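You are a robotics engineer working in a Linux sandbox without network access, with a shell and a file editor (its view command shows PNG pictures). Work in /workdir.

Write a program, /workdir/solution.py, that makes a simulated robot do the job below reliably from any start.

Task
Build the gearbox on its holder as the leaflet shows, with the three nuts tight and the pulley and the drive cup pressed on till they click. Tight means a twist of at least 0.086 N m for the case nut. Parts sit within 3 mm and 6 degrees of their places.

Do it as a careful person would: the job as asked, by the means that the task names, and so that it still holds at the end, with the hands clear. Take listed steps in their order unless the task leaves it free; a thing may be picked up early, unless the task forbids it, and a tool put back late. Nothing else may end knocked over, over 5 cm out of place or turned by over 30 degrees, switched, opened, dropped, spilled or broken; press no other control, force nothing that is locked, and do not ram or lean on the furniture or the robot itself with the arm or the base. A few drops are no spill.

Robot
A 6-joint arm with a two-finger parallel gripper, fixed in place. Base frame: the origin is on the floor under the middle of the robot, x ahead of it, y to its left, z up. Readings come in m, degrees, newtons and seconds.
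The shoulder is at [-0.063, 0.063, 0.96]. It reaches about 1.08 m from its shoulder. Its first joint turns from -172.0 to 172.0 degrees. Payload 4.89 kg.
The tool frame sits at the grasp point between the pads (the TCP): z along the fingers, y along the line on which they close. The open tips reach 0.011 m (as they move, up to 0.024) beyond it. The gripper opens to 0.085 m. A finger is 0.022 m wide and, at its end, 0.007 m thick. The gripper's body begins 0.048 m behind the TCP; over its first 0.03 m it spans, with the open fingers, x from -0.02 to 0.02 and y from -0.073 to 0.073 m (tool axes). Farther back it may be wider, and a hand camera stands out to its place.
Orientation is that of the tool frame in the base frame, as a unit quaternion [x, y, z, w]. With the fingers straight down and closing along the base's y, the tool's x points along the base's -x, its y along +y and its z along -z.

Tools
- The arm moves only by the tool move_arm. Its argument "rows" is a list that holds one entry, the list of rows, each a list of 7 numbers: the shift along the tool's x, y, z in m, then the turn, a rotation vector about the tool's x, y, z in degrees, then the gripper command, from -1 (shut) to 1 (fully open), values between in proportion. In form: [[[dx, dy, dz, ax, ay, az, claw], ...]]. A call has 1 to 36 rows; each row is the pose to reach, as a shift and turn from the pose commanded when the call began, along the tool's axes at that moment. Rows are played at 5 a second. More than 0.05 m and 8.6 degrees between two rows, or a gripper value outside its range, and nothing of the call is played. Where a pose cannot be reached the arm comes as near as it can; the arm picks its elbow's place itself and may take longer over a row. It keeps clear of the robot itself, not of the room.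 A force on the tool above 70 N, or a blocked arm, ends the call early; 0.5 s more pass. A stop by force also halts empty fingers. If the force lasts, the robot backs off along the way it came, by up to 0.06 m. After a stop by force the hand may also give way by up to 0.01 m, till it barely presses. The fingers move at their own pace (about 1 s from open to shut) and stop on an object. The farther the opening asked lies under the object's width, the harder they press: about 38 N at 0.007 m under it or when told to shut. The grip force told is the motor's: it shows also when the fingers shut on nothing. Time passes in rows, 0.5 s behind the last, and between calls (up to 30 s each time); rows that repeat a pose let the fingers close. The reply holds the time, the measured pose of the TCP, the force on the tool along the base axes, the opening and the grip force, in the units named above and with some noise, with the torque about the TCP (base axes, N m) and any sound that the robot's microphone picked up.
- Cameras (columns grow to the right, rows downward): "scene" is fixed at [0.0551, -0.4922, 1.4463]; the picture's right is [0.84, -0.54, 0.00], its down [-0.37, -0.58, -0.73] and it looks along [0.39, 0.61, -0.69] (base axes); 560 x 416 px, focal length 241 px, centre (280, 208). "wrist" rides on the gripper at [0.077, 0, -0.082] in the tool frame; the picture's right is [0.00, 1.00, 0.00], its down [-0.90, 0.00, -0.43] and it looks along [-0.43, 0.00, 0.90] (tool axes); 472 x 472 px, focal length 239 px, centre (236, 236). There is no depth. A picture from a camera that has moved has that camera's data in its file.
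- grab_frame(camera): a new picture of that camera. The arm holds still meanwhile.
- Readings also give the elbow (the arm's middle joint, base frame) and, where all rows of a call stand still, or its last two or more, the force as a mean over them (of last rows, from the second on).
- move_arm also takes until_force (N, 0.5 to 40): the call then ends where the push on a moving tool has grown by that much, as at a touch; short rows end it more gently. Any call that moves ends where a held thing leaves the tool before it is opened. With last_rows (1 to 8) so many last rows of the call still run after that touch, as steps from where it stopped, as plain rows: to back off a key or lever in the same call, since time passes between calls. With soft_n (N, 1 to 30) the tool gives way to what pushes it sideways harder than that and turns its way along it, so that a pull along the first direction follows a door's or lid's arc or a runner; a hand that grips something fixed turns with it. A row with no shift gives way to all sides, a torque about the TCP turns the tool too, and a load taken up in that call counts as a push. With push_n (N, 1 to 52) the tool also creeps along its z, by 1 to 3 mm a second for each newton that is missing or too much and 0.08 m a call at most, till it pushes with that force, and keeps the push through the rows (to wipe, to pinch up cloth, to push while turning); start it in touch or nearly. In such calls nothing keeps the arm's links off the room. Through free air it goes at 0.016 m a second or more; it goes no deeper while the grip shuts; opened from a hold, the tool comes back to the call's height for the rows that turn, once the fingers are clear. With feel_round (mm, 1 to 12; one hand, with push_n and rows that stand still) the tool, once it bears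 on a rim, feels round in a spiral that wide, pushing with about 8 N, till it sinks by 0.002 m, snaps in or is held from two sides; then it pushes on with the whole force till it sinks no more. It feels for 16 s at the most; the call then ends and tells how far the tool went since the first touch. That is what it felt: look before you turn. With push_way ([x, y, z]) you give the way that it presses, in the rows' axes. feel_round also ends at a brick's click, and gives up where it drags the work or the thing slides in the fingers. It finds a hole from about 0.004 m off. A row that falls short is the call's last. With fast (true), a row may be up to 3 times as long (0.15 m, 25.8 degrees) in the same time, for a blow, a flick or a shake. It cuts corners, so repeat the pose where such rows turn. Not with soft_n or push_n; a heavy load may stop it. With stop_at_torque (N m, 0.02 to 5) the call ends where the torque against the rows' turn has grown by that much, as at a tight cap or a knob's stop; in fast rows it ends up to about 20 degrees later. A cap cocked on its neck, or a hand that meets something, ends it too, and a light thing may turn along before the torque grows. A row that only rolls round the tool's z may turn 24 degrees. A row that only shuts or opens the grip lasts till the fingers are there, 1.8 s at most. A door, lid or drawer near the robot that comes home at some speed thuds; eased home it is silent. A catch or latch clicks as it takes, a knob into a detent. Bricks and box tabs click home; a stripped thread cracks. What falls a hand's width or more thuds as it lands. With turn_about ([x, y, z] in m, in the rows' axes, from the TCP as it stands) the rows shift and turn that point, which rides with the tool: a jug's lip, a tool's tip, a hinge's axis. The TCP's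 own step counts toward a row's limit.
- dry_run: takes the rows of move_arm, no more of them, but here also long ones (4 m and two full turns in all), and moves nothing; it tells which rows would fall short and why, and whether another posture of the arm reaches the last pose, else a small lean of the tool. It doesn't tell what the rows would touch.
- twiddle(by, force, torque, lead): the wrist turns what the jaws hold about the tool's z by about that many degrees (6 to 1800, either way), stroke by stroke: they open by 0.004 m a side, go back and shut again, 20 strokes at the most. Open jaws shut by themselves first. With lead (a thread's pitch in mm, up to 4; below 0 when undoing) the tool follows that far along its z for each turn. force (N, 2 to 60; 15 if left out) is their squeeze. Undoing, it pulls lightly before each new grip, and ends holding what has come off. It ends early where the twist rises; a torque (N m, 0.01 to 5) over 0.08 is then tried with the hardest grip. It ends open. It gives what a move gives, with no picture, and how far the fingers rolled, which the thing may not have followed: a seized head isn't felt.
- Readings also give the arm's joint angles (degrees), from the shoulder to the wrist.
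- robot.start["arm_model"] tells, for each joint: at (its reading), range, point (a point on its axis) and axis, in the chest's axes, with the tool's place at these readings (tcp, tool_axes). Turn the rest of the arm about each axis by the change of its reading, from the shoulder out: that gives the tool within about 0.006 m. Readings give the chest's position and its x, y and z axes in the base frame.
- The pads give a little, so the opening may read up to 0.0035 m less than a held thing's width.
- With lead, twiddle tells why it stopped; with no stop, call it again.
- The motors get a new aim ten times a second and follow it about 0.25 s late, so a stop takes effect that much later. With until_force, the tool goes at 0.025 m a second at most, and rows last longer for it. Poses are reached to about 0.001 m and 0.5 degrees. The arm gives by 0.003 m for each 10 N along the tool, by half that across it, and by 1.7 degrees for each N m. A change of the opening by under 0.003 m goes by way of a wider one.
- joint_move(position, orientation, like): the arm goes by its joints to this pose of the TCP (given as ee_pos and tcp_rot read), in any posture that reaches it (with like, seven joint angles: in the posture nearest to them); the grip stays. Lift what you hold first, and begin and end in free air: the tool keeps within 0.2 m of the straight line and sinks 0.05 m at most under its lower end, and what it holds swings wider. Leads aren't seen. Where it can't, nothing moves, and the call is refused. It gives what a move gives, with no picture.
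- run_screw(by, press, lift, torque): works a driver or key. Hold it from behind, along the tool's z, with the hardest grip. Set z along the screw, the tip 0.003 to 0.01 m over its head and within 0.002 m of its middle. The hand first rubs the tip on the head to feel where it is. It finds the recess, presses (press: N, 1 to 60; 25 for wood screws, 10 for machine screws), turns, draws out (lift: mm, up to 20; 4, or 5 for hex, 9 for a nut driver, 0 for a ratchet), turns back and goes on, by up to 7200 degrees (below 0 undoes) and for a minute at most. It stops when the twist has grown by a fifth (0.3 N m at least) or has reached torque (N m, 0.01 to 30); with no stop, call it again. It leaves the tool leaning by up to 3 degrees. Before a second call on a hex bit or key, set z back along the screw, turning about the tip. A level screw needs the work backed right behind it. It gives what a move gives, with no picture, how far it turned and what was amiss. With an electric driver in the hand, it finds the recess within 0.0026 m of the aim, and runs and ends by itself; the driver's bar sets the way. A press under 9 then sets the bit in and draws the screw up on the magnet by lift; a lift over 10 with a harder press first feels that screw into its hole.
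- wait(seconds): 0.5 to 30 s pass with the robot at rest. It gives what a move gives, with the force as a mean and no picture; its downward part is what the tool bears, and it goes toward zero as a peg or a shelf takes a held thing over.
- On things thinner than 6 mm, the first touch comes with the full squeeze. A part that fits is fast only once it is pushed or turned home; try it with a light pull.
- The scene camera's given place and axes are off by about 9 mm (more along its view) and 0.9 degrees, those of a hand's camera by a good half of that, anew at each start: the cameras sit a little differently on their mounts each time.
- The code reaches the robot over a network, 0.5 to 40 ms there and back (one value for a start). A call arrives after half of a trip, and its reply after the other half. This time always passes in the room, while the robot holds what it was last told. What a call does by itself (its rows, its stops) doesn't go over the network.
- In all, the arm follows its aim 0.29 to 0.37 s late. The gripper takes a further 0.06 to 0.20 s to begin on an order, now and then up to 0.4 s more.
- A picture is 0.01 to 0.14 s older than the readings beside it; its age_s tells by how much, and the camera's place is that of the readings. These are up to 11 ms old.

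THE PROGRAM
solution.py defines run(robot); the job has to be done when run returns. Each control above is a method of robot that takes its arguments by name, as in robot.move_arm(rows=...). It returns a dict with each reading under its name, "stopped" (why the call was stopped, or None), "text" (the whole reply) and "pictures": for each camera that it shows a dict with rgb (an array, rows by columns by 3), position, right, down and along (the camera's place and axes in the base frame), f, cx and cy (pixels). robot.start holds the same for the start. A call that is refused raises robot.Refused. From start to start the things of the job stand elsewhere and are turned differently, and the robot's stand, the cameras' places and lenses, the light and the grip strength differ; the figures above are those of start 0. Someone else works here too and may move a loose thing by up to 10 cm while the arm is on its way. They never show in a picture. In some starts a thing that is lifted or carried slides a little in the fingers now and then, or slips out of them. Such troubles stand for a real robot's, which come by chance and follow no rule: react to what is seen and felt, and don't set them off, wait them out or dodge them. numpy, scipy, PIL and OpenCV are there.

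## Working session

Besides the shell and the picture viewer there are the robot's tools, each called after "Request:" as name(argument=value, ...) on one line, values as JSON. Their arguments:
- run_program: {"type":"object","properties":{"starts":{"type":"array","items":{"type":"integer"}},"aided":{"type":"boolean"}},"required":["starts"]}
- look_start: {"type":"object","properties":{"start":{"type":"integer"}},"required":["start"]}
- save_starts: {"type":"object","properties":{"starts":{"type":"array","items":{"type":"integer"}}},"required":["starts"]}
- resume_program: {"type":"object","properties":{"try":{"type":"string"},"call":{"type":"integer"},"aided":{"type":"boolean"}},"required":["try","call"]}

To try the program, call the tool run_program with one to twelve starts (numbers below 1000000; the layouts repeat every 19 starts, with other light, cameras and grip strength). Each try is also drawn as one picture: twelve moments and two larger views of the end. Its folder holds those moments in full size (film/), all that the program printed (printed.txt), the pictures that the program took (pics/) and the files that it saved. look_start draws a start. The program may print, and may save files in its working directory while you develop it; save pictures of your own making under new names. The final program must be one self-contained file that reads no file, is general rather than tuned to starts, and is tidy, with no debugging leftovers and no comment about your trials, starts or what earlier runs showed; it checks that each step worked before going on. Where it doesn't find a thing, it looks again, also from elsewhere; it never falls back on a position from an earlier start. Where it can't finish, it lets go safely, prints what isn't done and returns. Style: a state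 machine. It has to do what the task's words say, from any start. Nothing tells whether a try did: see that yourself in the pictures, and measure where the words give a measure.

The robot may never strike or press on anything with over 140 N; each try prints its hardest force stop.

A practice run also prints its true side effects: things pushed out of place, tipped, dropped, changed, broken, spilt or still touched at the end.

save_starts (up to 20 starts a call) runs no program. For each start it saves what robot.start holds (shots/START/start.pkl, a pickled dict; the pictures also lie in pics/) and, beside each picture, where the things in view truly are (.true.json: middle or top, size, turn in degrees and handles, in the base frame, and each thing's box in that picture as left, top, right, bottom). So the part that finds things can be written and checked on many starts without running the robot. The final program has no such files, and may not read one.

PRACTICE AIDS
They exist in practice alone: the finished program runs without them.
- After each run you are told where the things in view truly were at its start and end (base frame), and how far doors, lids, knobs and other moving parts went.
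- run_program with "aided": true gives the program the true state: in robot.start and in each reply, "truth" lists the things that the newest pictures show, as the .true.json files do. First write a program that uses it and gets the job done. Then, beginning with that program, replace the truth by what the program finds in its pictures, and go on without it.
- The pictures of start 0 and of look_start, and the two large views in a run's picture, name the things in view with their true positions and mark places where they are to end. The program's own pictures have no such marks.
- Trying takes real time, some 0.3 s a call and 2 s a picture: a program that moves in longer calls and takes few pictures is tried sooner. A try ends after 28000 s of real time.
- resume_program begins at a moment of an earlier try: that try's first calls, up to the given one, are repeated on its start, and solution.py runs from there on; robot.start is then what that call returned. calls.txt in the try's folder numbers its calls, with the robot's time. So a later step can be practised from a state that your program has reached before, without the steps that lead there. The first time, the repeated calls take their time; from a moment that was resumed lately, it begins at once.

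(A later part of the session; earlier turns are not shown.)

```bash
cd /workdir; cat src/g_hand.py
```

```text
# ---------------------------------------------------------------- the hand

WIDE_OPEN = 85.0
CARRYING_HEIGHT = 50.0      # of fingertips and held parts over the holder's top
MOST_LEAN = 62.0            # of the tool, where it takes a part up or sets it down
# The pitches at which grips are sought, in this order, with the least length that the pads must cover.
PITCHES = (((0, 10, 20), 2.0), ((30, 45, 60), 1.2), ((75, 90, 105), 2.0), ((120, 135, 150), 2.0),
           ((0, 15, 30, 45, 90, 120, 135, 180), 0.5))


class Trouble(Exception):
    """Something did not go as planned; place is where to look again."""

    def __init__(self, what, place=None):
        super().__init__(what)
        self.place = place


class Slip(Trouble):
    """The held part has left the fingers."""


def hand_solid(tool, gap):
    return Solid(hand_shape(round(gap)), tool)


def resting_lean(kind, pitch):
    """The most upright lean at which a part that is held at this pitch can be set down."""
    return next((lean for lean in kind.leans if abs(pitch) - lean < MOST_LEAN), kind.leans[-1])


@lru_cache(maxsize=None)
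def fingertip_places(kind, band, pitch):
    """Where the fingertips can be, in the part's xz plane, best first; and how much of the band the pads cover."""
    axes = (turn(y=-pitch) @ TOOL_DOWN)[:3, :3]
    tips = np.array([[x, 0, z] for x in range(-22, 23) for z in np.arange(band.z0 - 16, band.z1 + 16)])

    def inside_pads(points):
        x, _, z = np.moveaxis((points - tips[:, None]) @ axes, -1, 0)
        return np.minimum(0.6 * (11 - np.abs(x)), -z)

    cover = np.clip(inside_pads(np.arange(band.z0 + 0.25, band.z1, 0.5)[:, None] * UP) / 2, 0, 1).sum(1) / 2
    wider = kind.shape.skin[np.abs(kind.shape.skin[:, 1]) > band.width / 2 + 0.6]
    up = turn(y=-np.sign(pitch) * resting_lean(kind, pitch))[:3, 2]
    room = -inside_pads(wider).max(1, initial=-4)
    height = tips @ up - 11 * abs(axes[:, 0] @ up) - (kind.shape.corners @ up).min()
    off_middle = np.abs((0.5 * (band.z0 + band.z1) * UP - tips) @ axes[:, 0])
    order = np.argsort(0.1 * off_middle - np.minimum(cover, 12) - 0.5 * room - 0.35 * np.minimum(height, 4))
    order = order[((room > 1.5) & (height > 1.5 - kind.fall) & (cover > 0))[order]]
    return tips[order], cover[order]


@dataclass(eq=False)
class Grasp:
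    """A way to grip a part. At pitch 0 the tool is in line with it and comes from its top."""
    band: Band
    closing: float          # heading of the line on which the fingers close
    pitch: float
    tips: np.ndarray        # where the middle of the fingertips lies from the part's foot
    cover: float = None     # length of the band that the pads cover; None for the grip by which the part is fitted
    play: float = 14.0      # how much wider than the band the fingers come down
    blockers: tuple = ()

    @classmethod
    def for_fitting(cls, kind, closing):
        return cls(kind.bands[0], closing, 0, kind.grip_z * UP)

    def frame(self, part):
        """The part's frame, turned about its axis till y is the line on which the fingers close."""
        line, (across, axis) = turn(z=self.closing)[:3, 0], part.pose[:3, 1:3].T
        across = unit(line - (line @ axis) * axis) if part.kind.is_round else across * np.sign(across @ line)
        frame = part.pose @ shift(part.kind.grip_x)
        frame[:3, :3] = np.stack([np.cross(across, axis), across, axis], axis=1)
        return frame

    def tool(self, part):
        return (self.frame(part) @ shift(*self.tips) @ turn(y=-self.pitch) @ TOOL_DOWN
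                @ shift(z=-tip_depth(self.band.width)))


class Hand(Arm):
    """Plans and makes the hand's moves among the things on the bench, and takes its pictures."""

    def __init__(self, robot):
        super().__init__(robot)
        self.bench = None
        self.kind = self.band = self.held = None    # the part in the fingers, its band, and its pose in the tool frame
        self.strength = 38.0                        # N, of the hardest grip
        picture = robot.start['pictures']['wrist']
        lens = np.multiply(picture['position'], 1000)
        self.mount = shift(*apply(inverse(View(picture, tool=self.pose).nominal), lens))
        self.lens = apply(inverse(self.pose), lens)

    def solids(self, tool, gap):
        """The hand and what it holds."""
        if self.kind is None:
            return [hand_solid(tool, gap)]
        return [hand_solid(tool, self.band.width), Solid(self.kind.shape, tool @ self.held)]

    def is_free(self, tool, gap, room):
        return self.reaches(tool) and all(self.bench.gap(solid) >= room for solid in self.solids(tool, gap))

    def clearance(self, tool, gap):
        """How high the hand and what it holds are over the holder's top."""
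        return min(apply(s.pose, s.shape.corners)[:, 2].min() for s in self.solids(tool, gap)) - self.bench.top

    # Moving

    def call(self, poses, gaps, **options):
        try:
            ran = super().call(poses, gaps, **options)
        except self.robot.Refused as refusal:
            raise Trouble(f'a move was refused: {refusal}') from refusal
        if self.kind and self.width < max(self.band.width - 6, 0.35 * self.band.width):
            name, self.kind = self.kind.name, None
            raise Slip(f'the {name} slipped out of the fingers', self.pose[:3, 3])
        return ran

    def move(self, pose, pace=20.0):
        """Goes straight to the pose."""
        if not self.glide(divide(straight(self.aim, pose), pace)):
            raise Trouble(f"a move fell short: {self.reading['stopped']}", self.pose[:3, 3])

    def route(self, goal, gap):
        """The way up, and the way across and down to the goal, at the least height that clears everything."""
        start = self.aim
        floor = min(pose[2, 3] - self.clearance(pose, gap) for pose in (start, goal)) + CARRYING_HEIGHT
        for z in floor + np.arange(0, 240, 12):
            up, over = (shift(z=max(0, z - pose[2, 3])) @ pose for pose in (start, goal))
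            across = divide(self.crossing(up, over), 25 if self.kind else 40)
            if all(self.bench.gap(solid) > 5 for pose in [up, *across] for solid in self.solids(pose, gap)):
                rise = divide(straight(start, up), 25) + [up] if up[2, 3] > start[2, 3] + 1 else []
                sink = [over] + divide(straight(over, goal), 25) if over[2, 3] > goal[2, 3] + 1 else []
                return rise, across + sink
        raise Trouble('there is no free way for the hand')

    def travel(self, goal, gap=None):
        """Goes to the goal over everything. The fingers take their new opening once they are clear."""
        gap = self.gap if gap is None else gap
        for _ in range(3):
            rise, onward = self.route(goal, gap)
            if gap != self.gap:
                self.play(rise)
                rise, self.gap = [], gap
            if self.glide(rise + onward):
                return
        raise Trouble(f"a move fell short: {self.reading['stopped']}", self.pose[:3, 3])

    # Looking

    def look(self):
        picture = self.robot.grab_frame(camera='wrist')['pictures']['wrist']
        return View(picture, self.mount, self.pose, self.width)

    def look_at(self, target, distance, spin=0.0, pitch=0.0):
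        """A picture of the target, from the free pose nearest to the one asked; None if there is none."""
        sight = shift(*-(self.lens + distance * turn(y=-10)[:3, 2]))
        for other_spin in (spin, 0):
            for lean in sorted(range(-40, 50, 5), key=lambda lean: abs(lean - pitch)):
                tool = self.pointing(target, other_spin, lean) @ sight
                if self.reaches(tool, 15) and self.clearance(tool, WIDE_OPEN) > CARRYING_HEIGHT + 5 \
                        and self.is_free(tool, WIDE_OPEN, 18):
                    self.travel(tool, WIDE_OPEN)
                    return self.look()
        return self.look_at(target, distance + 50, spin, pitch) if distance < 330 else None

    def pictures(self, wishes):
        """The pictures that can be taken, for rows of look_at's arguments."""
        return [view for view in (self.look_at(*wish) for wish in wishes) if view]

    def look_from_above(self, tool, gap):
        """A picture from this tool pose, with the camera moved toward its axis where there is room."""
        poses = [tool @ shift(x, y) for x, y in ((-60, 0), (-30, 45), (-30, -45), (-30, 0))]
        self.travel(next((pose for pose in poses if self.is_free(pose, gap, 10)), tool), gap)
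        return self.bench.study(self.look())

    # Gripping

    def grasps(self, part):
        """The ways to grip the part that the arm can manage, best first."""
        kind, axis = part.kind, part.pose[:3, 2]
        first, step = (heading(axis) + 90, 15) if kind.is_round else (heading(part.pose[:3, 1]), 180)
        closings = [c for c in first + np.arange(0, 360, step) if abs(turn(z=c)[:3, 0] @ axis) < 0.49]
        yield from self.ranked([[Grasp.for_fitting(kind, closing)] for closing in closings], part)
        for pitches, least in PITCHES:
            yield from self.ranked([self.depths(part, band, closing, pitch, least) for band in kind.bands
                                    for closing in closings for pitch in {*pitches, *np.negative(pitches)}], part)

    def depths(self, part, band, closing, pitch, least):
        """The best such grasp whose fingertips keep off the bench, and two that reach less deep."""
        grasp = Grasp(band, closing, pitch, 0 * UP)
        tool = grasp.tool(part)
        if angle_between(tool[:3, 2], -UP) > MOST_LEAN or not self.reaches(tool, -20):
            return
        tips, covers = fingertip_places(part.kind, band, pitch)
        centres = apply(grasp.frame(part), tips)
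        rim = rectangle(-11, 11, -band.width / 2 - 9, band.width / 2 + 9)
        corners = centres[:, None] + rim @ tool[:3, :2].T
        usable = (covers > least) & ((corners[..., 2] - self.bench.height(corners)).min(1) > min(least, 1.3))
        reach = centres @ tool[:3, 2]
        for _ in range(3):
            if usable.any():
                best = usable.argmax()
                yield Grasp(band, closing, pitch, tips[best], covers[best])
                usable &= reach < reach[best] - 1.5

    def ranked(self, families, part):
        """The first grasp of each family that can be done, the least costly first."""
        rated = []
        for family in families:
            costs = ((self.rate(grasp, part), grasp) for grasp in family)
            rated += islice((pair for pair in costs if pair[0] is not None), 1)
        return [grasp for _, grasp in sorted(rated, key=lambda pair: pair[0])]

    def rate(self, grasp, part):
        """Sets the grasp's play and blockers and gives its cost; None if it cannot be done."""
        tool, width = grasp.tool(part), grasp.band.width
        lean, stops = angle_between(tool[:3, 2], -UP), (tool, tool @ shift(z=-55), shift(z=CARRYING_HEIGHT + 20) @ tool)
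        if lean > MOST_LEAN or not all(map(self.reaches, stops)):
            return None
        for grasp.play in (14.0, 7.0):
            hands = [hand_solid(tool, width + play) for play in (grasp.play, 0)]
            room = min(map(self.bench.fixed_gap, hands))
            gaps = {other: hands[0].gap_to(other) for other in self.bench.loose if other is not part}
            grasp.blockers = tuple(other for other, gap in gaps.items() if gap < 2)
            if room > 0.5 and not grasp.blockers:
                break
        if room < 0.5 or hands[0].gap_to(part) < 1:
            return None
        spare = min(self.bench.fixed_gap(hand_solid(tool @ shift(z=-back), width + grasp.play)) for back in (12, 55))
        if spare < 0.5:
            return None
        later_lean = abs(grasp.pitch) - resting_lean(part.kind, grasp.pitch)
        return ((lean ** 2 + later_lean ** 2) / 60 + 40 * abs(tool[2, 1]) + 0.03 * abs(self.attitude(tool)[2])
                - 3 * min(grasp.cover or 8, 8) - grasp.play - 2 * min(spare, 10, *gaps.values()) + 100 * len(grasp.blockers))

    def pick(self, part, grasp):
        """From just over the part: goes down, grips it and lifts it off."""
        tool = grasp.tool(part)
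        depth = (inverse(tool) @ self.pose)[2, 3]
        self.move(tool @ shift(z=depth), 10)
        self.settle(tool @ shift(z=depth), 0.5)
        if self.touch(self.aim @ shift(z=-depth), 6, 3) and (inverse(tool) @ self.pose)[2, 3] < -1.5:
            self.move(tool @ shift(z=depth), 8)
            raise Trouble(f'the fingers met something beside the {part.kind.name}', part.middle)
        self.settle(tool, 0.5)
        self.grip(0)
        if not -4 < self.width - grasp.band.width < 2.5:
            self.grip(grasp.band.width + grasp.play)
            self.move(tool @ shift(z=depth), 8)
            raise Trouble(f'the fingers did not close on the {part.kind.name}', part.middle)
        self.bench.loose.remove(part)
        self.kind, self.band, self.strength = part.kind, grasp.band, self.reading['grasp_force']
        self.held = squared(inverse(self.pose) @ part.pose, part.kind, grasp.band)
        self.move(shift(z=12) @ self.aim, 4)

    def look_at_held(self):
        """Corrects the held part's pose by a picture of it."""
        view, tool = self.look(), self.pose
        spread = [2, 0.3, 0.2, 0.3, 0.3, 0.3 if self.kind.is_round else 3]
        pose = fit_pose(self.kind.shape, tool @ self.held, [view], spread, axes=tool[:3, :3])
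        self.held = inverse(tool) @ pose

    def let_go(self):
        """Opens a little and draws back till the fingers are clear of the part."""
        part = Part(self.kind, self.pose @ self.held)
        self.kind = None
        self.grip(self.band.width + 5)
        inside = tip_depth(self.band.width) - apply(self.held, part.shape.corners)[:, 2].min()
        self.move(self.aim @ shift(z=-5), 2.5)
        self.move(self.aim @ shift(z=-inside - 3), 8)
        return part

    def feel(self, top, gap, force):
        """Brings the fingertips down on a top face, given as a tool pose; how much higher it is than that."""
        tool = top @ shift(z=-tip_depth(gap))
        over = shift(z=max(self.bench.top + CARRYING_HEIGHT - top[2, 3], 9)) @ tool
        self.travel(over, gap)
        if over[2, 3] < tool[2, 3] + 10 or not self.touch(shift(z=7) @ tool, force, 5):
            self.touch(shift(z=-5) @ tool, force)
        return self.pose[2, 3] - tool[2, 3]

    def resting_place(self, kind, band, held, lean, near):
        """A tool pose that sets such a part down in the open, at this lean; None if there is none."""
        if abs(angle_between(held[:3, 2], -UP) - lean) > MOST_LEAN + 3:
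            return None
        grid = [apply(self.bench.pose, [x, y, 0]) for x in range(-260, 261, 40)
                for y in (-230, -190, -150, -75, 0, 75, 140) if not within(HOLDER_AREA, x, y, 100 if lean else 30)]
        grid.sort(key=lambda point: distance_across(point, near) + 0.5 * distance_across(point, self.bench.pose[:3, 3]))
        for point in (point for point in grid if self.is_open(point, kind.shape.radius, 100 if lean else 20)):
            for tool in self.setting_down(kind, band, held, point, lean):
                hands = (hand_solid(tool @ shift(z=-back), band.width + 5) for back in (0, 35))
                if self.reaches(tool, 25) and self.reaches(shift(z=80) @ tool, 25) \
                        and all(self.bench.gap(hand) > 0.8 for hand in hands):
                    return tool
        return None

    def is_open(self, point, radius, spare):
        """Whether a part of this radius has level ground and room at a point, and the arm some reach to spare."""
        yard = Solid(turned_shape([(radius + 22, 2.5, 45)]), shift(*point[:2], self.bench.height(point)))
        above = self.pointing(point + 100 * UP)
        return (np.ptp(self.bench.height(point + trace(circle(radius + 4), 0)[0])) == 0
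                and self.reaches(above, spare) and self.bench.gap(yard) > 0
                and self.bench.leaflet.gap_to(hand_solid(shift(z=-70) @ above, WIDE_OPEN)) > 10)

    def setting_down(self, kind, band, held, point, lean):
        """The tool poses that set the part down at a point; first those that lean across the arm's plane."""
        rest = turn(y=lean) @ turn(z=-heading(inverse(held)[:3, 2])) @ shift(*-kind.shape.middle)
        tools = []
        for angle in range(0, 360, 20):
            tool = self.bench.lower(kind.shape, shift(*point) @ turn(z=angle) @ rest) @ inverse(held)
            fall = max(0, 1 + (self.bench.lower(gripper_shape(round(band.width)), tool) - tool)[2, 3])
            tools += [shift(z=fall) @ tool] * int(fall < kind.fall + 2)
        best_spin = 90 if angle_between(held[:3, 2], -UP) > 25 else 0
        return sorted(tools, key=lambda tool: abs(abs(self.attitude(tool)[2]) - best_spin))


def squared(held, kind, band):
    """The held pose once the pads have centred the part and turned its axis into their plane."""
    axis, pivot = held[:3, 2], apply(held, [kind.grip_x, 0, band.z0])
    pivot += axis * np.clip((tip_depth(band.width) * UP - pivot) @ axis, 0, band.z1 - band.z0)
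    swing = unit(np.cross(axis, axis * [1, 0, 1])) * angle_between(axis, axis * [1, 0, 1])
    return shift(pivot[0], 0, pivot[2]) @ turn(*swing) @ shift(*-pivot) @ held
```

```bash
cd /workdir; cat src/h_job.py
```

```text
# ---------------------------------------------------------------- the job

MOST_TRIES = 14             # troubles and extra grips for one step
NUT_SWEEP = 42.0            # how far the fingers may turn either way round a nut
NUT_GRIP = 28.0             # N; at this grip the pads slip on a nut at about twice the twist that is asked
SEATED_TWIST, TIGHT_TWIST, MOST_TWIST = 0.06, 0.095, 0.3
# Distance, spin and pitch of the pictures that calibrate the hand camera.
HOLDER_VIEWS = ((170, -70, 0), (190, -145, -25), (180, -70, -30), (170, 0, 20), (170, 70, 0), (190, 145, -25), (190, 70, 20))
# Rows on the bench and spin of the hand, for the first survey and for the later ones.
SURVEYS = (((-230, -85, 60, 205), 0), ((-300, -160, -20, 130, 250), 30), ((-260, -120, 20, 170), -40),
           ((-200, -60, 90, 230), 70))


class State(Enum):
    FIND_BENCH = auto()
    SURVEY = auto()
    CHOOSE = auto()
    PICK = auto()
    SET_ASIDE = auto()
    INSERT = auto()
    TIGHTEN = auto()
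    PRESS = auto()
    CHECK = auto()
    LOOK_AROUND = auto()
    FINISH = auto()
    END = auto()


class Job:
    """The state machine. Each state is the method of the same name and returns the next state."""

    def __init__(self, robot):
        self.robot, self.hand = robot, Hand(robot)
        self.steps = list(STEPS)
        self.doubts = []
        self.tries = self.surveys = self.tightenings = 0
        self.part = self.grasp = self.spot = None
        self.aside = False          # whether the part that is gripped next is only to be set down elsewhere
        self.felt = False           # whether the step's place has just been felt
        self.felt_offset = 0.0      # of heights as the fingertips feel them from those that the camera sees

    @property
    def bench(self):
        return self.hand.bench

    @property
    def step(self):
        return self.steps[0]

    @property
    def seat(self):
        """Where the current step's part belongs."""
        return self.bench.case @ shift(*self.step.place)

    def run(self, state=State.FIND_BENCH):
        while state is not State.END:
            try:
                state = getattr(self, state.name.lower())()
            except Trouble as trouble:
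                state = self.recover(state, trouble)

    def recover(self, state, trouble):
        print(f'{state.name.lower()}: {trouble}')
        self.tries += 1
        if state is State.FINISH:
            return State.END
        if state is State.FIND_BENCH or self.tries > MOST_TRIES + 3:
            return State.FINISH
        if self.hand.kind:
            return State.SET_ASIDE
        if isinstance(trouble, Slip):
            back = self.spot - trouble.place
            self.spot = trouble.place + unit(back) * min(100, np.linalg.norm(back) / 2)
            over_seat = distance_across(trouble.place, self.seat[:3, 3]) < 25 and state is not State.SET_ASIDE
            return State.CHECK if over_seat else State.LOOK_AROUND
        self.spot = self.spot if trouble.place is None else trouble.place
        return State.SURVEY if self.spot is None else State.LOOK_AROUND

    # Finding things

    def find_bench(self):
        """Finds the holder, first in the scene picture, and calibrates the hand camera on it."""
        hand = self.hand
        scene = [View(self.robot.start['pictures']['scene'])]
        pose, _ = match_bench(scene, shift(z=USUAL_HOLDER_TOP), 1100, np.arange(0, 360, 4), 20)
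        pose, _ = match_bench(scene, pose, 50, np.arange(-4, 4.1), 8)
        for spin in (0, 60, -60):
            hand.bench = Bench(pose)
            pose, _ = match_bench(hand.pictures([(pose[:3, 3], 330, spin)]), pose, 48, np.arange(-4, 4.1), 4)
            hand.bench = Bench(pose)
            views = hand.pictures((pose[:3, 3], *attitude) for attitude in HOLDER_VIEWS)
            mount, pose = calibrate([(view, holder_rim) for view in views], hand.mount, pose, (28, 14, 6, 3), 0.02)
            sightings = [(view, marks) for view in views for marks in (scribed_line, mat_grid)]
            mount, pose = calibrate(sightings, mount, pose, (5, 3, 2, 1.5), 0.5)
            if share_in_place(views, pose, scribed_line) > 0.5 and share_in_place(views, pose, mat_grid) > 0.6:
                hand.mount, hand.bench = mount, Bench(pose)
                return State.SURVEY
        raise Trouble('the holder was not found')

    def survey(self):
        """Looks over the whole bench, each time from other places."""
        if self.surveys == len(SURVEYS):
            return State.FINISH
        rows, spin = SURVEYS[self.surveys]
        self.surveys += 1
        self.felt = False
        targets = [[x, y, -8] for k, y in enumerate(rows) for x in (-290, -95, 95, 290)[::(-1) ** k]]
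        views = self.hand.pictures((target, 230, spin) for target in apply(self.bench.pose, targets))
        self.list_parts(views, WORK_AREA)
        return State.CHOOSE

    def look_around(self):
        """Looks afresh at what lies round a spot."""
        x, y, _ = self.bench.local(self.spot)
        targets = [[x + dx, y + dy, -8] for dx, dy in ((-60, -60), (60, -60), (0, 0), (60, 60), (-60, 60))]
        views = self.hand.pictures((target, 200) for target in apply(self.bench.pose, targets))
        x0, x1, y0, y1 = WORK_AREA
        self.list_parts(views, (max(x - 140, x0), min(x + 140, x1), max(y - 140, y0), min(y + 140, y1)))
        return State.CHOOSE

    def list_parts(self, views, area):
        """Lists anew the loose parts in an area. If the holder is in it, that gets close pictures too."""
        bench, has_holder = self.bench, within(area, 0, 0, 60)
        if has_holder:
            views += self.hand.pictures((bench.pose[:3, 3] + 10 * UP, 160, spin, 15) for spin in (-135, -45, 45, 135))
        bench.loose = [part for part in bench.loose if not within(area, *bench.local(part.middle)[:2], -15)]
        for view in views:
            bench.study(view)
        if area is WORK_AREA:
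            bench.find_leaflet(views)
        bench.find_parts(views, area)
        if has_holder:
            bench.find_on_holder(views)

    # Moving parts

    def choose(self):
        """Settles what comes next: as a rule the step's part, else a search for it."""
        if not self.steps or self.tries > MOST_TRIES:
            return State.FINISH
        wanted = sorted((part for part in self.bench.loose if part.kind is self.step.kind), key=lambda p: -p.likeness)
        lost, placed = self.step.kind in self.bench.missing(), any(map(self.is_at_seat, wanted))
        if placed and self.tightenings or not self.felt and (placed or lost and self.tries):
            return State.CHECK
        if not wanted or lost and self.surveys < len(SURVEYS) - 1:
            return State.SURVEY
        self.plan_grip(wanted[0])
        return State.PICK

    def is_at_seat(self, part):
        return (part.kind is self.step.kind and part.lean < 12
                and distance_across(part.middle, apply(self.seat, part.shape.middle)) < 3)

    def plan_grip(self, wanted):
        """Settles what to grip next and how: the wanted part, or first one that is in the way."""
        queue = [part for part in self.blocking_the_seat() if part is not wanted] + [wanted]
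        for part in queue:
            blockers = []
            for grasp in self.hand.grasps(part):
                blockers += grasp.blockers
                self.aside = part is not wanted or bool(grasp.cover) or part.lean > 5 or self.bench.is_on_the_work(part)
                if not grasp.blockers and (not self.aside or self.can_set_down(part, grasp)):
                    self.part, self.grasp = part, grasp
                    return
            queue += [other for other in dict.fromkeys(blockers) if other not in queue]
        raise Trouble(f'there is no way to grip the {wanted.kind.name}', wanted.middle)

    def can_set_down(self, part, grasp):
        held, lean = inverse(grasp.tool(part)) @ part.pose, resting_lean(part.kind, grasp.pitch)
        return self.hand.resting_place(part.kind, grasp.band, held, lean, part.middle) is not None

    def blocking_the_seat(self):
        """The loose parts that the step's part or the hand would meet at its place."""
        step, fitted = self.step, Part(self.step.kind, self.seat)
        tool = Grasp.for_fitting(step.kind, heading(self.seat[:3, 0]) + step.closing).tool(fitted)
        solids = fitted, hand_solid(tool, step.kind.width + 5)
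        return [part for part in self.bench.loose if min(solid.gap_to(part) for solid in solids) < 3
                or within(HOLDER_AREA, *self.bench.local(part.middle)[:2])]

    def pick(self):
        """Takes two close pictures of the part, and grips it if they show it where it was."""
        hand, part, grasp = self.hand, self.part, self.grasp
        self.spot, tool = part.middle, grasp.tool(part)
        depth = 8 + tip_depth(grasp.band.width) - apply(inverse(tool) @ part.pose, part.shape.corners)[:, 2].min()
        views = [hand.look_from_above(tool @ shift(z=-max(depth, 55)), grasp.band.width + grasp.play)]
        self.confirm(views)
        hand.move(grasp.tool(part) @ shift(z=-max(depth, 55)))
        hand.move(grasp.tool(part) @ shift(z=-depth))
        views.append(self.bench.study(hand.look()))
        self.confirm(views)
        hand.pick(part, grasp)
        self.felt = False
        return State.SET_ASIDE if self.aside else State.INSERT

    def confirm(self, views):
        seen = self.bench.refit(self.part, views)
        if seen.likeness < 0.6 * self.part.likeness:
            raise Trouble(f'the {seen.kind.name} is not where it was', self.part.middle)
        self.part.pose = seen.pose

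    def set_aside(self):
        """Sets the held part down in the open, from where it can be gripped straight."""
        hand = self.hand
        self.tries += 1
        hand.travel(shift(z=max(0, CARRYING_HEIGHT - hand.clearance(hand.aim, 0))) @ hand.aim)
        hand.look_at_held()
        tools = (hand.resting_place(hand.kind, hand.band, hand.held, lean, self.spot) for lean in hand.kind.leans)
        tool = next((tool for tool in tools if tool is not None), None)
        if tool is None:
            raise Trouble(f'there is no room to set the {hand.kind.name} down')
        hand.travel(shift(z=12) @ tool)
        hand.touch(shift(z=-18) @ hand.aim, 3)
        part = hand.let_go()
        self.bench.loose.append(Part(part.kind, self.bench.lower(part.shape, part.pose)))
        return State.CHOOSE if part.kind is self.step.kind else State.LOOK_AROUND

    def tool_at(self, pose, held):
        """The tool pose that takes the held thing to this pose, with the fingers as the step has them."""
        across = heading(inverse(held)[:3, 1])
        tools = [pose @ turn(z=self.step.closing + half - across) @ inverse(held) for half in (0, 180)]
        now, *spins = (self.hand.attitude(tool)[2] for tool in (self.hand.aim, *tools))
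        return tools[np.argmin(np.abs(spins) + 0.2 * np.abs(np.subtract(spins, now)))]

    def tool_at_seat(self):
        held = self.hand.held
        return self.tool_at(self.seat, held) if self.step.kind.is_round else self.seat @ inverse(held)

    def insert(self):
        """Lowers the held part into its place, feeling round where it bears on a rim."""
        hand, step = self.hand, self.step
        hand.travel(shift(z=step.entry + 12) @ self.tool_at_seat())
        for _ in range(2):
            hand.look_at_held()
            tool = self.tool_at_seat()
            hand.move(shift(z=step.entry + 3) @ tool, 6)
            hand.settle(shift(z=step.entry + 3) @ tool)
            hand.touch(shift(z=-step.entry - 7) @ hand.aim, 5)
            if hand.pose[2, 3] > tool[2, 3] + step.slack:
                hand.play([hand.aim] * 3, push_n=10, feel_round=2.5)
            if hand.pose[2, 3] < tool[2, 3] + step.slack:
                if step.kind is NUT:
                    return State.TIGHTEN
                if step.kind in PRESSED_ON:
                    return State.PRESS
                hand.let_go()
                return State.CHECK
            hand.move(shift(z=tool[2, 3] + step.entry + 12 - hand.pose[2, 3]) @ hand.aim, 4)
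        raise Trouble(f'the {step.kind.name} does not go in')

    def press(self):
        """Pushes the held part on till it clicks."""
        for force in (10, 20, 30):
            if 'snap' in self.hand.reading['text']:
                break
            self.hand.touch(shift(z=-12) @ self.hand.aim, force)
        self.hand.let_go()
        return State.CHECK

    def tighten(self):
        """Runs the nut down with quick strokes, till a slow one meets more twist than is asked."""
        hand, opened = self.hand, NUT.width + 5
        axis = self.tool_at(self.seat, shift(z=tip_depth(NUT.width) + 8.7) @ TOOL_DOWN)
        self.tightenings += 1
        if hand.kind:
            hand.kind = None
            hand.play([hand.aim @ turn(z=NUT_SWEEP * share) for share in (0.5, 1)])
            hand.grip(opened)
        else:
            hand.travel(shift(z=18) @ axis, opened)
        hand.touch(axis, 6, 3)
        hand.settle(axis)
        axis, grip, tight = hand.aim, NUT_GRIP, False
        for _ in range(12):
            if self.strokes(axis, grip, 4, 21, SEATED_TWIST):
                tight = self.strokes(axis, grip, 1, 4, TIGHT_TWIST)
                if tight:
                    break
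                grip *= 1.15
        self.strokes(axis, grip, 1, 21, MOST_TWIST)
        hand.grip(opened)
        hand.move(shift(z=14) @ hand.aim, 8)
        self.doubts = [step for step in self.doubts if step is not self.step] + [self.step] * (not tight)
        return State.CHECK

    def strokes(self, axis, grip, count, pace, twist):
        """Turns the nut by so many strokes, at pace degrees a row; true if that much twist stopped them."""
        hand, opened = self.hand, NUT.width + 5
        shut = NUT.width - 7 * grip / hand.strength if hand.strength > grip + 4 else 0.0

        def sweep(start, end, step, gap):
            angles = np.linspace(start, end, 1 + int(np.ceil(abs(end - start) / step)))
            return [(axis @ turn(z=angle), gap) for angle in angles]

        now = heading((inverse(axis) @ hand.aim)[:3, 0])
        forward, back = sweep(-NUT_SWEEP, NUT_SWEEP, pace, shut), sweep(NUT_SWEEP, -NUT_SWEEP, 21, opened)
        hand.call(*zip((hand.aim, opened), *sweep(now, -NUT_SWEEP, 21, opened), forward[0]))
        hand.call(*zip(*forward[1:], *(back + forward) * (count - 1)), stop_at_torque=twist)
        return 'torque grew' in str(hand.reading['stopped'])

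    def check(self):
        """Presses on the part with the fingertips, and feels whether its top is as low as it should be."""
        step, bench = self.step, self.bench
        top = self.tool_at(bench.case @ shift(*step.top), TOOL_DOWN)
        error = self.hand.feel(top, step.straddle, 15 if step.kind in PRESSED_ON else 4) - self.felt_offset
        tolerance, self.felt = 1.6 if bench.fitted else 2.0, True
        unfinished = error > tolerance or not self.tightenings or step in self.doubts
        if step.kind is NUT and -tolerance < error < 6.5 and unfinished and self.tightenings < 3:
            return State.TIGHTEN
        if abs(error) > tolerance:
            raise Trouble(f'the {step.kind.name} does not sit in its place', self.seat[:3, 3])
        if not bench.fitted:
            self.felt_offset = error
        bench.loose = [part for part in bench.loose if not self.is_at_seat(part)]
        bench.fitted.append(Part(step.kind, self.seat))
        self.steps.pop(0)
        self.tries, self.surveys, self.tightenings, self.felt = 0, 1, 0, False
        return State.CHOOSE

    def finish(self):
        """Tells what is left, sets down what the hand holds, and takes the hand clear of the work."""
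        hand = self.hand
        left = [f'Not shown to be tight: {step}' for step in self.doubts] + [f'Not done: {step}' for step in self.steps]
        print('\n'.join(left) or 'The gearbox is built.')
        if hand.kind:
            hand.touch(shift(z=-hand.clearance(hand.aim, 0) - 12) @ hand.aim, 3, 3)
            hand.let_go()
        hand.travel(hand.pointing(apply(self.bench.pose, [0, -120, 200])), WIDE_OPEN)
        return State.END


def run(robot):
    Job(robot).run()
```

```bash
cd /workdir; cat dev/mk.py dev/zlog.py dev/drops.py dev/show.sh dev/t_fake.py; ls dev
```

```text
"""mk.py [--stop 'expr'] [--resume RUN CALL] [--final] [--extra file]"""
import sys,glob,pickle,base64
a=sys.argv[1:]
src=''.join(open(f).read() for f in sorted(glob.glob('/workdir/src/[a-y]_*.py')))
if '--final' not in a:
    src+='\nimport pickle,base64\nSTOP=RESUME=None\n'
    if '--stop' in a: src+=f"STOP=lambda job,state,nxt: {a[a.index('--stop')+1]}\n"
    if '--resume' in a:
        i=a.index('--resume'); D=pickle.load(open(f'/workdir/runs/{a[i+1]}/dev.pkl','rb'))
        snap=[s for s in D['snaps'] if s['n']==int(a[i+2])][0]
        R=dict(snap=snap,start={k:D['start'][k] for k in('arm_model','chest position')})
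        src+=f"RESUME=pickle.loads(base64.b64decode({base64.b64encode(pickle.dumps(R))!r}))\n"; print('resume',snap['state'])
    src+=open('/workdir/dev/zlog.py').read()
    if '--extra' in a: src+=open(a[a.index('--extra')+1]).read()
compile(src,'solution.py','exec'); open('/workdir/solution.py','w').write(src)


# ================= dev logging (not part of the final program)
import pickle, time, traceback, base64, re
np.set_printoptions(suppress=True, precision=1, linewidth=200)
NAMES={'lower gear case':LOWER_CASE,'upper gear case':UPPER_CASE,'large ball bearing':LARGE_BEARING,'small ball bearing':SMALL_BEARING,'differential gear':DIFFERENTIAL,'idler gear':IDLER,'top shaft':TOP_SHAFT,'large bearing carrier':LARGE_CARRIER,'small bearing carrier':SMALL_CARRIER,'case nut':NUT,'belt pulley':PULLEY,'drive cup':DRIVE_CUP}
BYNAME={k.name:k for k in KINDS}
DEV=dict(n=0,pics=[],truth=[],snaps=[],calls=[],state='',job=None)
LOGF=open('dev.txt','w')
def dlog(*a):
    print(*a,file=LOGF,flush=True)
_print=print
def print(*a,**k):
    _print(*a,**k)
    if 'file' not in k: dlog('PRINT',*a)
class Spy:
    def __init__(s,robot): s.r=robot; s.start=robot.start; s.Refused=robot.Refused
    def __getattr__(s,name):
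        f=getattr(s.r,name)
        def g(**k):
            DEV['n']+=1; o=f(**k)
            if o.get('truth'): DEV['truth']=o['truth']
            if name!='grab_frame':
                opts={a:b for a,b in k.items() if a!='rows'}
                heard=re.findall(r'heard[^\n]*',o.get('text',''))
                DEV['calls'].append((DEV['n'],name,opts,len(k['rows'][0]) if 'rows' in k else 0,{a:o.get(a) for a in('time','ee_pos','tcp_rot','force','ft_torque','gripper_width','grasp_force','stopped','text')}))
                j=DEV['job']
                if (o.get('stopped') or heard or 'push_n' in opts or opts.get('stop_at_torque',0)>.07) and j and j.bench is not None:
                    p=apply(inverse(j.bench.case),np.multiply(o['ee_pos'],1000))
                    dlog(f"    #{DEV['n']} {opts} tcp {p} F {np.array(o['force'])} Tz {o['ft_torque'][2]} w {1000*o['gripper_width']:.1f} {str(o.get('stopped'))[:150]} {heard or ''}")
            return o
        return g
def true_of(kind,near):
    c=[t for t in DEV['truth'] if NAMES.get(t['name']) is kind]
    return min(c,key=lambda t:np.linalg.norm(np.multiply(t['centre'],1000)-near),default=None)
def err(kind,pose,frame=None):
    m=apply(pose,kind.shape.middle); t=true_of(kind,m)
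    if not t: return 'no truth'
    e=m-np.multiply(t['centre'],1000)
    if frame is not None: e=e@frame[:3,:3]
    return f"err {e} tilt {t.get('tilt')}"+('' if kind.is_round else f" yaw {wrap(heading(pose[:3,0])-t['yaw']):.1f}")
def pp(part): return (part.kind.name,part.pose,part.likeness)
def snapshot(job,state):
    h=job.hand; b=h.bench
    return dict(n=DEV['n'],state=state.name,mount=h.mount,lens=h.lens,aim=h.aim,gap=h.gap,kind=h.kind and h.kind.name,held=h.held,
        bench=b and dict(pose=b.pose,loose=[pp(p) for p in b.loose],fitted=[pp(p) for p in b.fitted],leaflet=(b.leaflet.shape.low[2],b.leaflet.shape.high[2])),
        steps=[STEPS.index(s) for s in job.steps],part=job.part and pp(job.part),band=h.band and tuple(vars(h.band).values()),grasp=job.grasp and (tuple(vars(job.grasp.band).values()),job.grasp.closing,job.grasp.pitch,job.grasp.tips,job.grasp.cover,job.grasp.play),
        plain={k:v for k,v in vars(job).items() if isinstance(v,(int,float,bool,np.ndarray,type(None))) and k not in('part','grasp')},
        hplain={k:v for k,v in vars(h).items() if isinstance(v,(int,float,bool,np.ndarray,type(None))) and k not in('kind','bench','band')})
def restore(job,s):
    h=job.hand; h.aim,h.gap=s['aim'],s['gap']; vars(h).update(s['hplain']); h.kind=BYNAME.get(s['kind'])
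    mk=lambda p:Part(BYNAME[p[0]],p[1],p[2])
    if s['bench']:
        b=h.bench=Bench(s['bench']['pose']); b.loose=[mk(p) for p in s['bench']['loose']]; b.fitted=[mk(p) for p in s['bench']['fitted']]; b.leaflet=leaflet_solid(b.pose,*s['bench']['leaflet'])
    job.steps=[STEPS[i] for i in s['steps']]; vars(job).update(s['plain'])
    if s['part']: job.part=next((p for p in h.bench.loose if np.allclose(p.pose,s['part'][1])),mk(s['part']))
    if s['grasp']: job.grasp=Grasp(Band(*s['grasp'][0]),*s['grasp'][1:])
    h.band=s['band'] and Band(*s['band'])
    DEV['n']=s['n']
_look=Hand.look
def look(self):
    o=self.robot.grab_frame(camera='wrist'); pic=dict(o['pictures']['wrist'])
    class R: grab_frame=staticmethod(lambda camera:o)
    r,self.robot=self.robot,R
    try: v=_look(self)
    finally: self.robot=r
    pic.pop('rgb'); DEV['pics'].append(dict(n=DEV['n'],state=DEV['state'],pic=pic,tool=self.pose,gap=self.width,truth=o.get('truth'),kind=self.kind and self.kind.name,held=self.held,k=len(DEV['pics'])))
    return v
Hand.look=look
def wrap_method(cls,name,after):
    f=getattr(cls,name)
    def g(self,*a,**k):
        r=f(self,*a,**k); after(self,r,*a); return r
    setattr(cls,name,g)
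def dump():
    pickle.dump({k:DEV[k] for k in('pics','snaps','calls')}|dict(start={k:v for k,v in DEV['job'].robot.start.items() if k!='pictures'}),open('dev.pkl','wb'))
def wrap_state(st):
    name=st.name.lower(); f=getattr(Job,name)
    def g(self):
        DEV['state']=name; DEV['snaps'].append(snapshot(self,st)); t=time.process_time()
        dlog(f"#{DEV['n']} t={self.hand.reading['time']:.0f} {st.name} {self.step if self.steps else ''} tries {self.tries}"+(f" [{self.part.kind.name} {self.bench.local(self.part.middle)} lean {self.part.lean:.0f} w{self.grasp.band.width} p{self.grasp.pitch} c{self.grasp.cover or 0:.1f} play {self.grasp.play:.0f} aside {self.aside}]" if name=='pick' else ''))
        try: r=f(self)
        finally:
            if time.process_time()-t>8: dlog(f'    cpu {time.process_time()-t:.0f}')
        if name in('survey','look_around'):
            odd=[]
            for p in self.bench.loose:
                t=true_of(p.kind,p.middle); e=np.linalg.norm(np.multiply(t['centre'],1000)-p.middle) if t else 99
                if (p.kind is self.step.kind or p.lean>3 or p.likeness<.85 or 2<e<12): odd.append(f"{p.kind.name} {self.bench.local(p.middle).round()} lean {p.lean:.0f}/{t and t['tilt']} like {p.likeness:.2f} e {e:.1f}")
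            dlog(f'    {len(self.bench.loose)} loose: '+'; '.join(odd)+f' missing {[k.name for k in self.bench.missing()]}')
            tr={}
            for q in DEV['pics'][-20:]:
                if q['n']>DEV['snaps'][-1]['n']:
                    for t in q['truth'] or []:
                        if NAMES.get(t['name']) is self.step.kind: tr[tuple(self.bench.local(np.multiply(t['centre'],1000)).round())]=t['tilt']
            dlog('    TRUE',[(np.array(a),b) for a,b in tr.items()])
        if STOP and STOP(self,st,r): return State.END
        return r
    setattr(Job,name,g)
for st in State:
    if st is not State.END: wrap_state(st)
wrap_method(Bench,'refit',lambda b,r,part,views:dlog(f"    refit moved {r.middle-part.middle} like {r.likeness:.2f} lean {r.lean:.1f} {err(r.kind,r.pose)}"))
wrap_method(Hand,'pick',lambda h,r,*a:dlog(f"    gripped w {h.width:.1f}"))
wrap_method(Hand,'look_at_held',lambda h,r:h.kind and dlog(f"    held {apply(h.held,[h.kind.grip_x,0,0])} axis {100*h.held[:3,2]} w {h.width:.1f} {err(h.kind,h.pose@h.held,h.pose)}"))
wrap_method(Hand,'feel',lambda h,r,*a:dlog(f'    felt {r:.1f}'))
def run(robot):
    if RESUME: robot.start.update(RESUME['start'])
    job=DEV['job']=Job(Spy(robot))
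    try:
        if RESUME:
            restore(job,RESUME['snap']); job.run(State[RESUME['snap']['state']])
        else: job.run()
    except Exception:
        print(traceback.format_exc()[-1500:])
    finally:
        dlog('calls',DEV['n'],'time',job.hand.reading['time'],'cpu',time.process_time()); dump()

# ---- dev: forced drops
P_DROP=[.25,.3,.3,.35,.55,.55,.55,.35,.35,.35,.35,.9,.9,.9,.8,.4]
P_WORK=.3
MOST_TRIES=9
_init=Job.__init__
def init(self,robot):
    _init(self,robot)
    rng=DEV['rng']=np.random.default_rng(int(np.sum(robot.start['pictures']['scene']['rgb'])) if 'scene' in robot.start['pictures'] else 0)
    keep=11+rng.integers(3); self.steps=[s for i,s in enumerate(STEPS) if s.kind is not NUT or i==keep]
    DEV['drops']={} if RESUME else {s:rng.random()<P_WORK for s,p in zip(STEPS,P_DROP) if rng.random()<p}; DEV['fails']=0
Job.__init__=init
_travel=Hand.travel
def travel(self,goal,gap=None):
    job=DEV['job']
    if self.kind and DEV['state']=='insert' and job.step in DEV['drops']:
        work=DEV['drops'].pop(job.step); rise,onward=self.route(goal,self.gap); poses=rise+onward
        far=[LOWER_CASE.shape.prisms[0].distance(apply(inverse(self.bench.case),apply(p@self.held,self.kind.shape.middle))*[1,1,0]+UP) for p in poses]
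        ks=[k for k,f in enumerate(far) if (f<8)==work] or [0]
        k=min(len(poses)-1,ks[DEV['rng'].integers(len(ks))]); poses+=[poses[-1]]*8
        dlog(f"    DROP {self.kind.name} work={work} row {k}/{len(poses)-8} at {self.bench.local(apply(poses[k]@self.held,self.kind.shape.middle))}")
        first=max(0,k-20); self.play(poses[:first]); w=self.band.width+10
        rows=poses[first:k+7]; self.call(rows,[0]*(k-first)+[w]*3+[0]*4); self.grip(0); dlog('    still held')
    return _travel(self,goal,gap)
Hand.travel=travel
_finish=Job.finish
def finish(self):
    if self.steps and self.bench.loose and DEV['fails']<1 and not self.hand.kind:
        DEV['fails']+=1; print('DEVFAIL',self.step); self.steps.pop(0); self.tries,self.surveys,self.tightenings,self.felt=0,3,0,False
        return State.CHOOSE
    return _finish(self)
Job.finish=finish
#!/bin/bash
# show.sh RUN FROM TO : dev log lines between call numbers
awk -v a=$2 -v b=$3 '{ if (match($0,/^ *#[0-9]+/)) { n=substr($0,RSTART,RLENGTH); gsub(/[ #]/,"",n); n=n+0 } if (n>=a && n<=b) print }' /workdir/runs/$1/dev.txt | sed -e "s/stopped in row \([0-9]*\): the force on the tool changed.*as far along as the tool got/TOUCH r\1/" -e "s/'until_force'/uf/; s/'stop_at_torque'/tq/" | grep -v CHOOSE | cut -c1-${4:-200}
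"""Dry run of the state machine on a kinematic stand-in, pictures stubbed."""
import sys
args=sys.argv[1:]; __name__='x'
exec(open('/workdir/dev/t_plan.py').read())
job,b=setup(SETS[int(args[0])]); h=job.hand
class Fake:
    class Refused(Exception): pass
    def __init__(s): s.T=h.pose; s.n=0; s.rows=0; s.k=0
    def move_arm(s,rows,**o):
        rows=np.array(rows[0]); assert 1<=len(rows)<=36,len(rows); s.n+=1; s.rows+=len(rows); prev=np.eye(4); stop=None
        for r in rows:
            P=shift(*(1000*r[:3]))@turn(*r[3:6]); d=inverse(prev)@P; v=rotation_vector(d); prev=P
            roll=np.linalg.norm(d[:3,3])<.05 and np.hypot(*v[:2])<.05
            assert np.linalg.norm(d[:3,3])<50 and np.linalg.norm(v)<(24 if roll else 8.6) and -1<=r[6]<=1,(d[:3,3],v,r[6])
        s.T=s.T@P; w=(r[6]+1)*42.5; f=sys._getframe(); names=[]
        while f: names.append(f.f_code.co_name); f=f.f_back
        if 'pick' in names or h.kind: w=max(w,job.grasp.band.width)
        if 'until_force' in o and 'insert' in names: s.T=shift(z=4)@s.T; stop='x'
        if 'until_force' in o and 'feel' in names and (s.T[2,3]<job.bench.top+job.step.top[2]+25): s.T=shift(z=5)@s.T; stop='x'
        if 'until_force' in o and 'set_aside' in names: s.T=shift(z=6)@s.T; stop='x'
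        if o.get('stop_at_torque',1)<.1:
            s.k+=1
            if s.k%5 in(3,4): stop='the torque grew by'; s.T=s.T@turn(.3,0,-17)@shift(.3)
        return dict(ee_pos=s.T[:3,3]/1000,tcp_rot=Rotation.from_matrix(s.T[:3,:3]).as_quat(),gripper_width=w/1000,stopped=stop,grasp_force=37,text='snap')
h.robot=F=Fake(); Hand.look=lambda s:None; Bench.study=lambda s,v:v; Hand.look_at_held=lambda s:None; Job.confirm=lambda s,v:None
Job.look_around=lambda s:State.CHOOSE
job.surveys=1; t=time.time(); job.run(State.CHOOSE); print(F.n,'calls',F.rows,'rows',round(time.time()-t),'s')
base.py
cal0.py
calls.py
collect.py
d0.npy
d1.npy
dims.py
drops.py
geo.py
lib.py
main1.py
main2.py
main3.py
main4.py
mk.py
model0.py
mont.py
moved.py
proto.py
settle.py
show.sh
t_bench.py
t_bias.py
t_bias2.py
t_cal.py
t_fake.py
t_find.py
t_fit.py
t_layout.py
t_plan.py
t_rim.py
t_tumble.py
zlog.py
```

```bash
cd /workdir; dev/show.sh 019_start40 0 400 230 | head -80
```

```text
#0 t=0 FIND_BENCH lower case at 0, 0 mm tries 0
#16 t=34 SURVEY lower case at 0, 0 mm tries 0
    cpu 117
    16 loose: lower case [-144. -146.   12.] lean 1/1 like 1.08 e 0.6; differential gear [-249.   62.   15.] lean 29/29 like 0.94 e 0.9; top shaft [-42.  90.  15.] lean 0/0 like 0.82 e 0.7 missing []
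    TRUE [(array([-144., -146.,   12.]), 1)]
#57 t=98 PICK lower case at 0, 0 mm tries 0 [lower case [-143.9 -146.2   11.5] lean 1 w53.5 p0 c0.0 play 14 aside False]
    refit moved [ 0.  -0.1 -0.2] like 1.08 lean 0.4 err [ 0.3  0.  -0.7] tilt 1 yaw -0.1
    refit moved [-0.3  0.1 -0.2] like 1.09 lean 1.3 err [ 0.   0.2 -0.9] tilt 1 yaw -0.1
    gripped w 53.3
#68 t=122 INSERT lower case at 0, 0 mm tries 0
    DROP lower case work=True row 9/15 at [-26.7 -31.9  70.5]
PRINT insert: the lower case slipped out of the fingers
#69 t=127 CHECK lower case at 0, 0 mm tries 1
    #73 {uf: 4} tcp [45.1  1.1 32.2] F [-0.5  0.4  1. ] Tz -0.01 w 14.0 TOUCH r8 
    felt -2.0
#73 t=136 PICK small bearing at 56, 0 mm tries 0 [small bearing [-155.2  -19.4   -4.7] lean 0 w16 p0 c0.0 play 14 aside False]
    refit moved [ 0.  -0.2 -0. ] like 1.03 lean 0.0 err [0.1 0.  0.3] tilt 0
    refit moved [-0.  0. -0.] like 1.11 lean 0.0 err [0.1 0.1 0.3] tilt 0
    gripped w 15.6
#85 t=157 INSERT small bearing at 56, 0 mm tries 0
    held [ 0.1 -0.1 27.4] axis [  -0.3   -0.  -100. ] w 15.6 err [0.2 0.2 1. ] tilt 0
#92 t=173 CHECK small bearing at 56, 0 mm tries 0
    felt -5.1
PRINT check: the small bearing does not sit in its place
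#96 t=181 LOOK_AROUND small bearing at 56, 0 mm tries 1
    cpu 24
    14 loose: differential gear [-249.   62.   15.] lean 29/29 like 0.94 e 0.9; small bearing [-82. 153.  -5.] lean 0/0 like 0.95 e 0.5; top shaft [-42.  91.  15.] lean 0/0 like 0.76 e 0.6 missing ['small bearing']
    TRUE [(array([30., -0.,  3.]), 0), (array([-82., 154.,  -5.]), 0)]
#115 t=218 SURVEY small bearing at 56, 0 mm tries 1
    cpu 51
    14 loose: differential gear [-249.   62.   15.] lean 29/29 like 0.95 e 0.7; top shaft [-42.  90.  15.] lean 0/0 like 0.79 e 0.7; small bearing [-82. 153.  -5.] lean 0/0 like 0.95 e 0.5 missing ['small bearing']
    TRUE [(array([30., -0.,  3.]), 0), (array([-82., 154.,  -5.]), 0)]
#164 t=333 CHECK small bearing at 56, 0 mm tries 1
    felt -5.1
PRINT check: the small bearing does not sit in its place
#167 t=374 LOOK_AROUND small bearing at 56, 0 mm tries 2
    cpu 24
    14 loose: differential gear [-249.   62.   15.] lean 29/29 like 0.95 e 0.7; small bearing [-82. 153.  -5.] lean 0/0 like 0.95 e 0.5; top shaft [-42.  91.  15.] lean 0/0 like 0.76 e 0.6 missing ['small bearing']
    TRUE [(array([30., -0.,  3.]), 0), (array([-82., 154.,  -5.]), 0)]
#186 t=411 SURVEY small bearing at 56, 0 mm tries 2
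    cpu 55
    14 loose: differential gear [-250.   62.   15.] lean 29/29 like 0.90 e 0.9; top shaft [-42.  90.  15.] lean 0/0 like 0.80 e 0.8; small bearing [-82. 153.  -5.] lean 0/0 like 0.92 e 0.5 missing ['small bearing']
    TRUE [(array([30., -0.,  3.]), 0), (array([-82., 154.,  -5.]), 0)]
#227 t=518 CHECK small bearing at 56, 0 mm tries 2
    felt -5.6
PRINT check: the small bearing does not sit in its place
#230 t=559 LOOK_AROUND small bearing at 56, 0 mm tries 3
    cpu 23
    14 loose: differential gear [-250.   62.   15.] lean 29/29 like 0.90 e 0.9; small bearing [-82. 153.  -5.] lean 0/0 like 0.92 e 0.5; top shaft [-42.  91.  15.] lean 0/0 like 0.76 e 0.6 missing ['small bearing']
    TRUE [(array([30., -0.,  3.]), 0), (array([-82., 154.,  -5.]), 0)]
#249 t=595 PICK small bearing at 56, 0 mm tries 3 [small bearing [-82.2 153.4  -4.6] lean 0 w16 p0 c0.0 play 14 aside False]
    refit moved [ 0.1  0.2 -0. ] like 1.29 lean 0.0 err [-0.2  0.1  0.3] tilt 0
    refit moved [-0. -0. -0.] like 1.19 lean 0.0 err [-0.2  0.1  0.3] tilt 0
    gripped w 15.8
#258 t=637 INSERT small bearing at 56, 0 mm tries 3
    held [-0.4 -0.1 27.2] axis [  -0.2   -0.  -100. ] w 15.8 err [-0.4  0.2  0.7] tilt 1
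    #270 {uf: 5} tcp [55.8 -0.5 34.2] F [-1.1  0.4  0.8] Tz 0.0 w 15.8 TOUCH r8 
#273 t=662 CHECK small bearing at 56, 0 mm tries 3
    #277 {uf: 4} tcp [55.6  0.1 37.8] F [-0.9 -0.8 -0.1] Tz -0.03 w 0.0 TOUCH r7 
    felt 1.2
PRINT check: the small bearing does not sit in its place
#277 t=671 LOOK_AROUND small bearing at 56, 0 mm tries 4
    cpu 23
    13 loose: differential gear [-250.   62.   15.] lean 29/29 like 0.90 e 0.9; top shaft [-42.  90.  14.] lean 0/0 like 0.77 e 0.7 missing ['small bearing']
    TRUE [(array([30.,  1.,  3.]), 0), (array([29., -0., 10.]), 0)]
#296 t=708 SURVEY small bearing at 56, 0 mm tries 4
    cpu 45
    13 loose: differential gear [-249.   62.   15.] lean 29/29 like 1.00 e 1.0; top shaft [-42.  90.  15.] lean 0/0 like 0.79 e 0.7 missing ['small bearing']
    TRUE [(array([30.,  1.,  3.]), 0), (array([29., -0., 10.]), 0)]
#337 t=815 CHECK small bearing at 56, 0 mm tries 4
    #340 {uf: 4} tcp [56.2 -0.5 37.8] F [-0.9  1.1  0.2] Tz -0.01 w 0.0 TOUCH r7 
    felt 1.2
PRINT check: the small bearing does not sit in its place
#340 t=856 LOOK_AROUND small bearing at 56, 0 mm tries 5
    cpu 22
    13 loose: differential gear [-249.   62.   15.] lean 29/29 like 1.00 e 1.0; top shaft [-42.  91.  15.] lean 0/0 like 0.76 e 0.6 missing ['small bearing']
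    TRUE [(array([31.,  1.,  3.]), 0), (array([30., -0., 10.]), 0)]
#359 t=892 SURVEY small bearing at 56, 0 mm tries 5
    13 loose: differential gear [-249.   62.   15.] lean 29/29 like 1.00 e 1.0; top shaft [-42.  91.  15.] lean 0/0 like 0.76 e 0.6 missing ['small bearing']
    TRUE []
```

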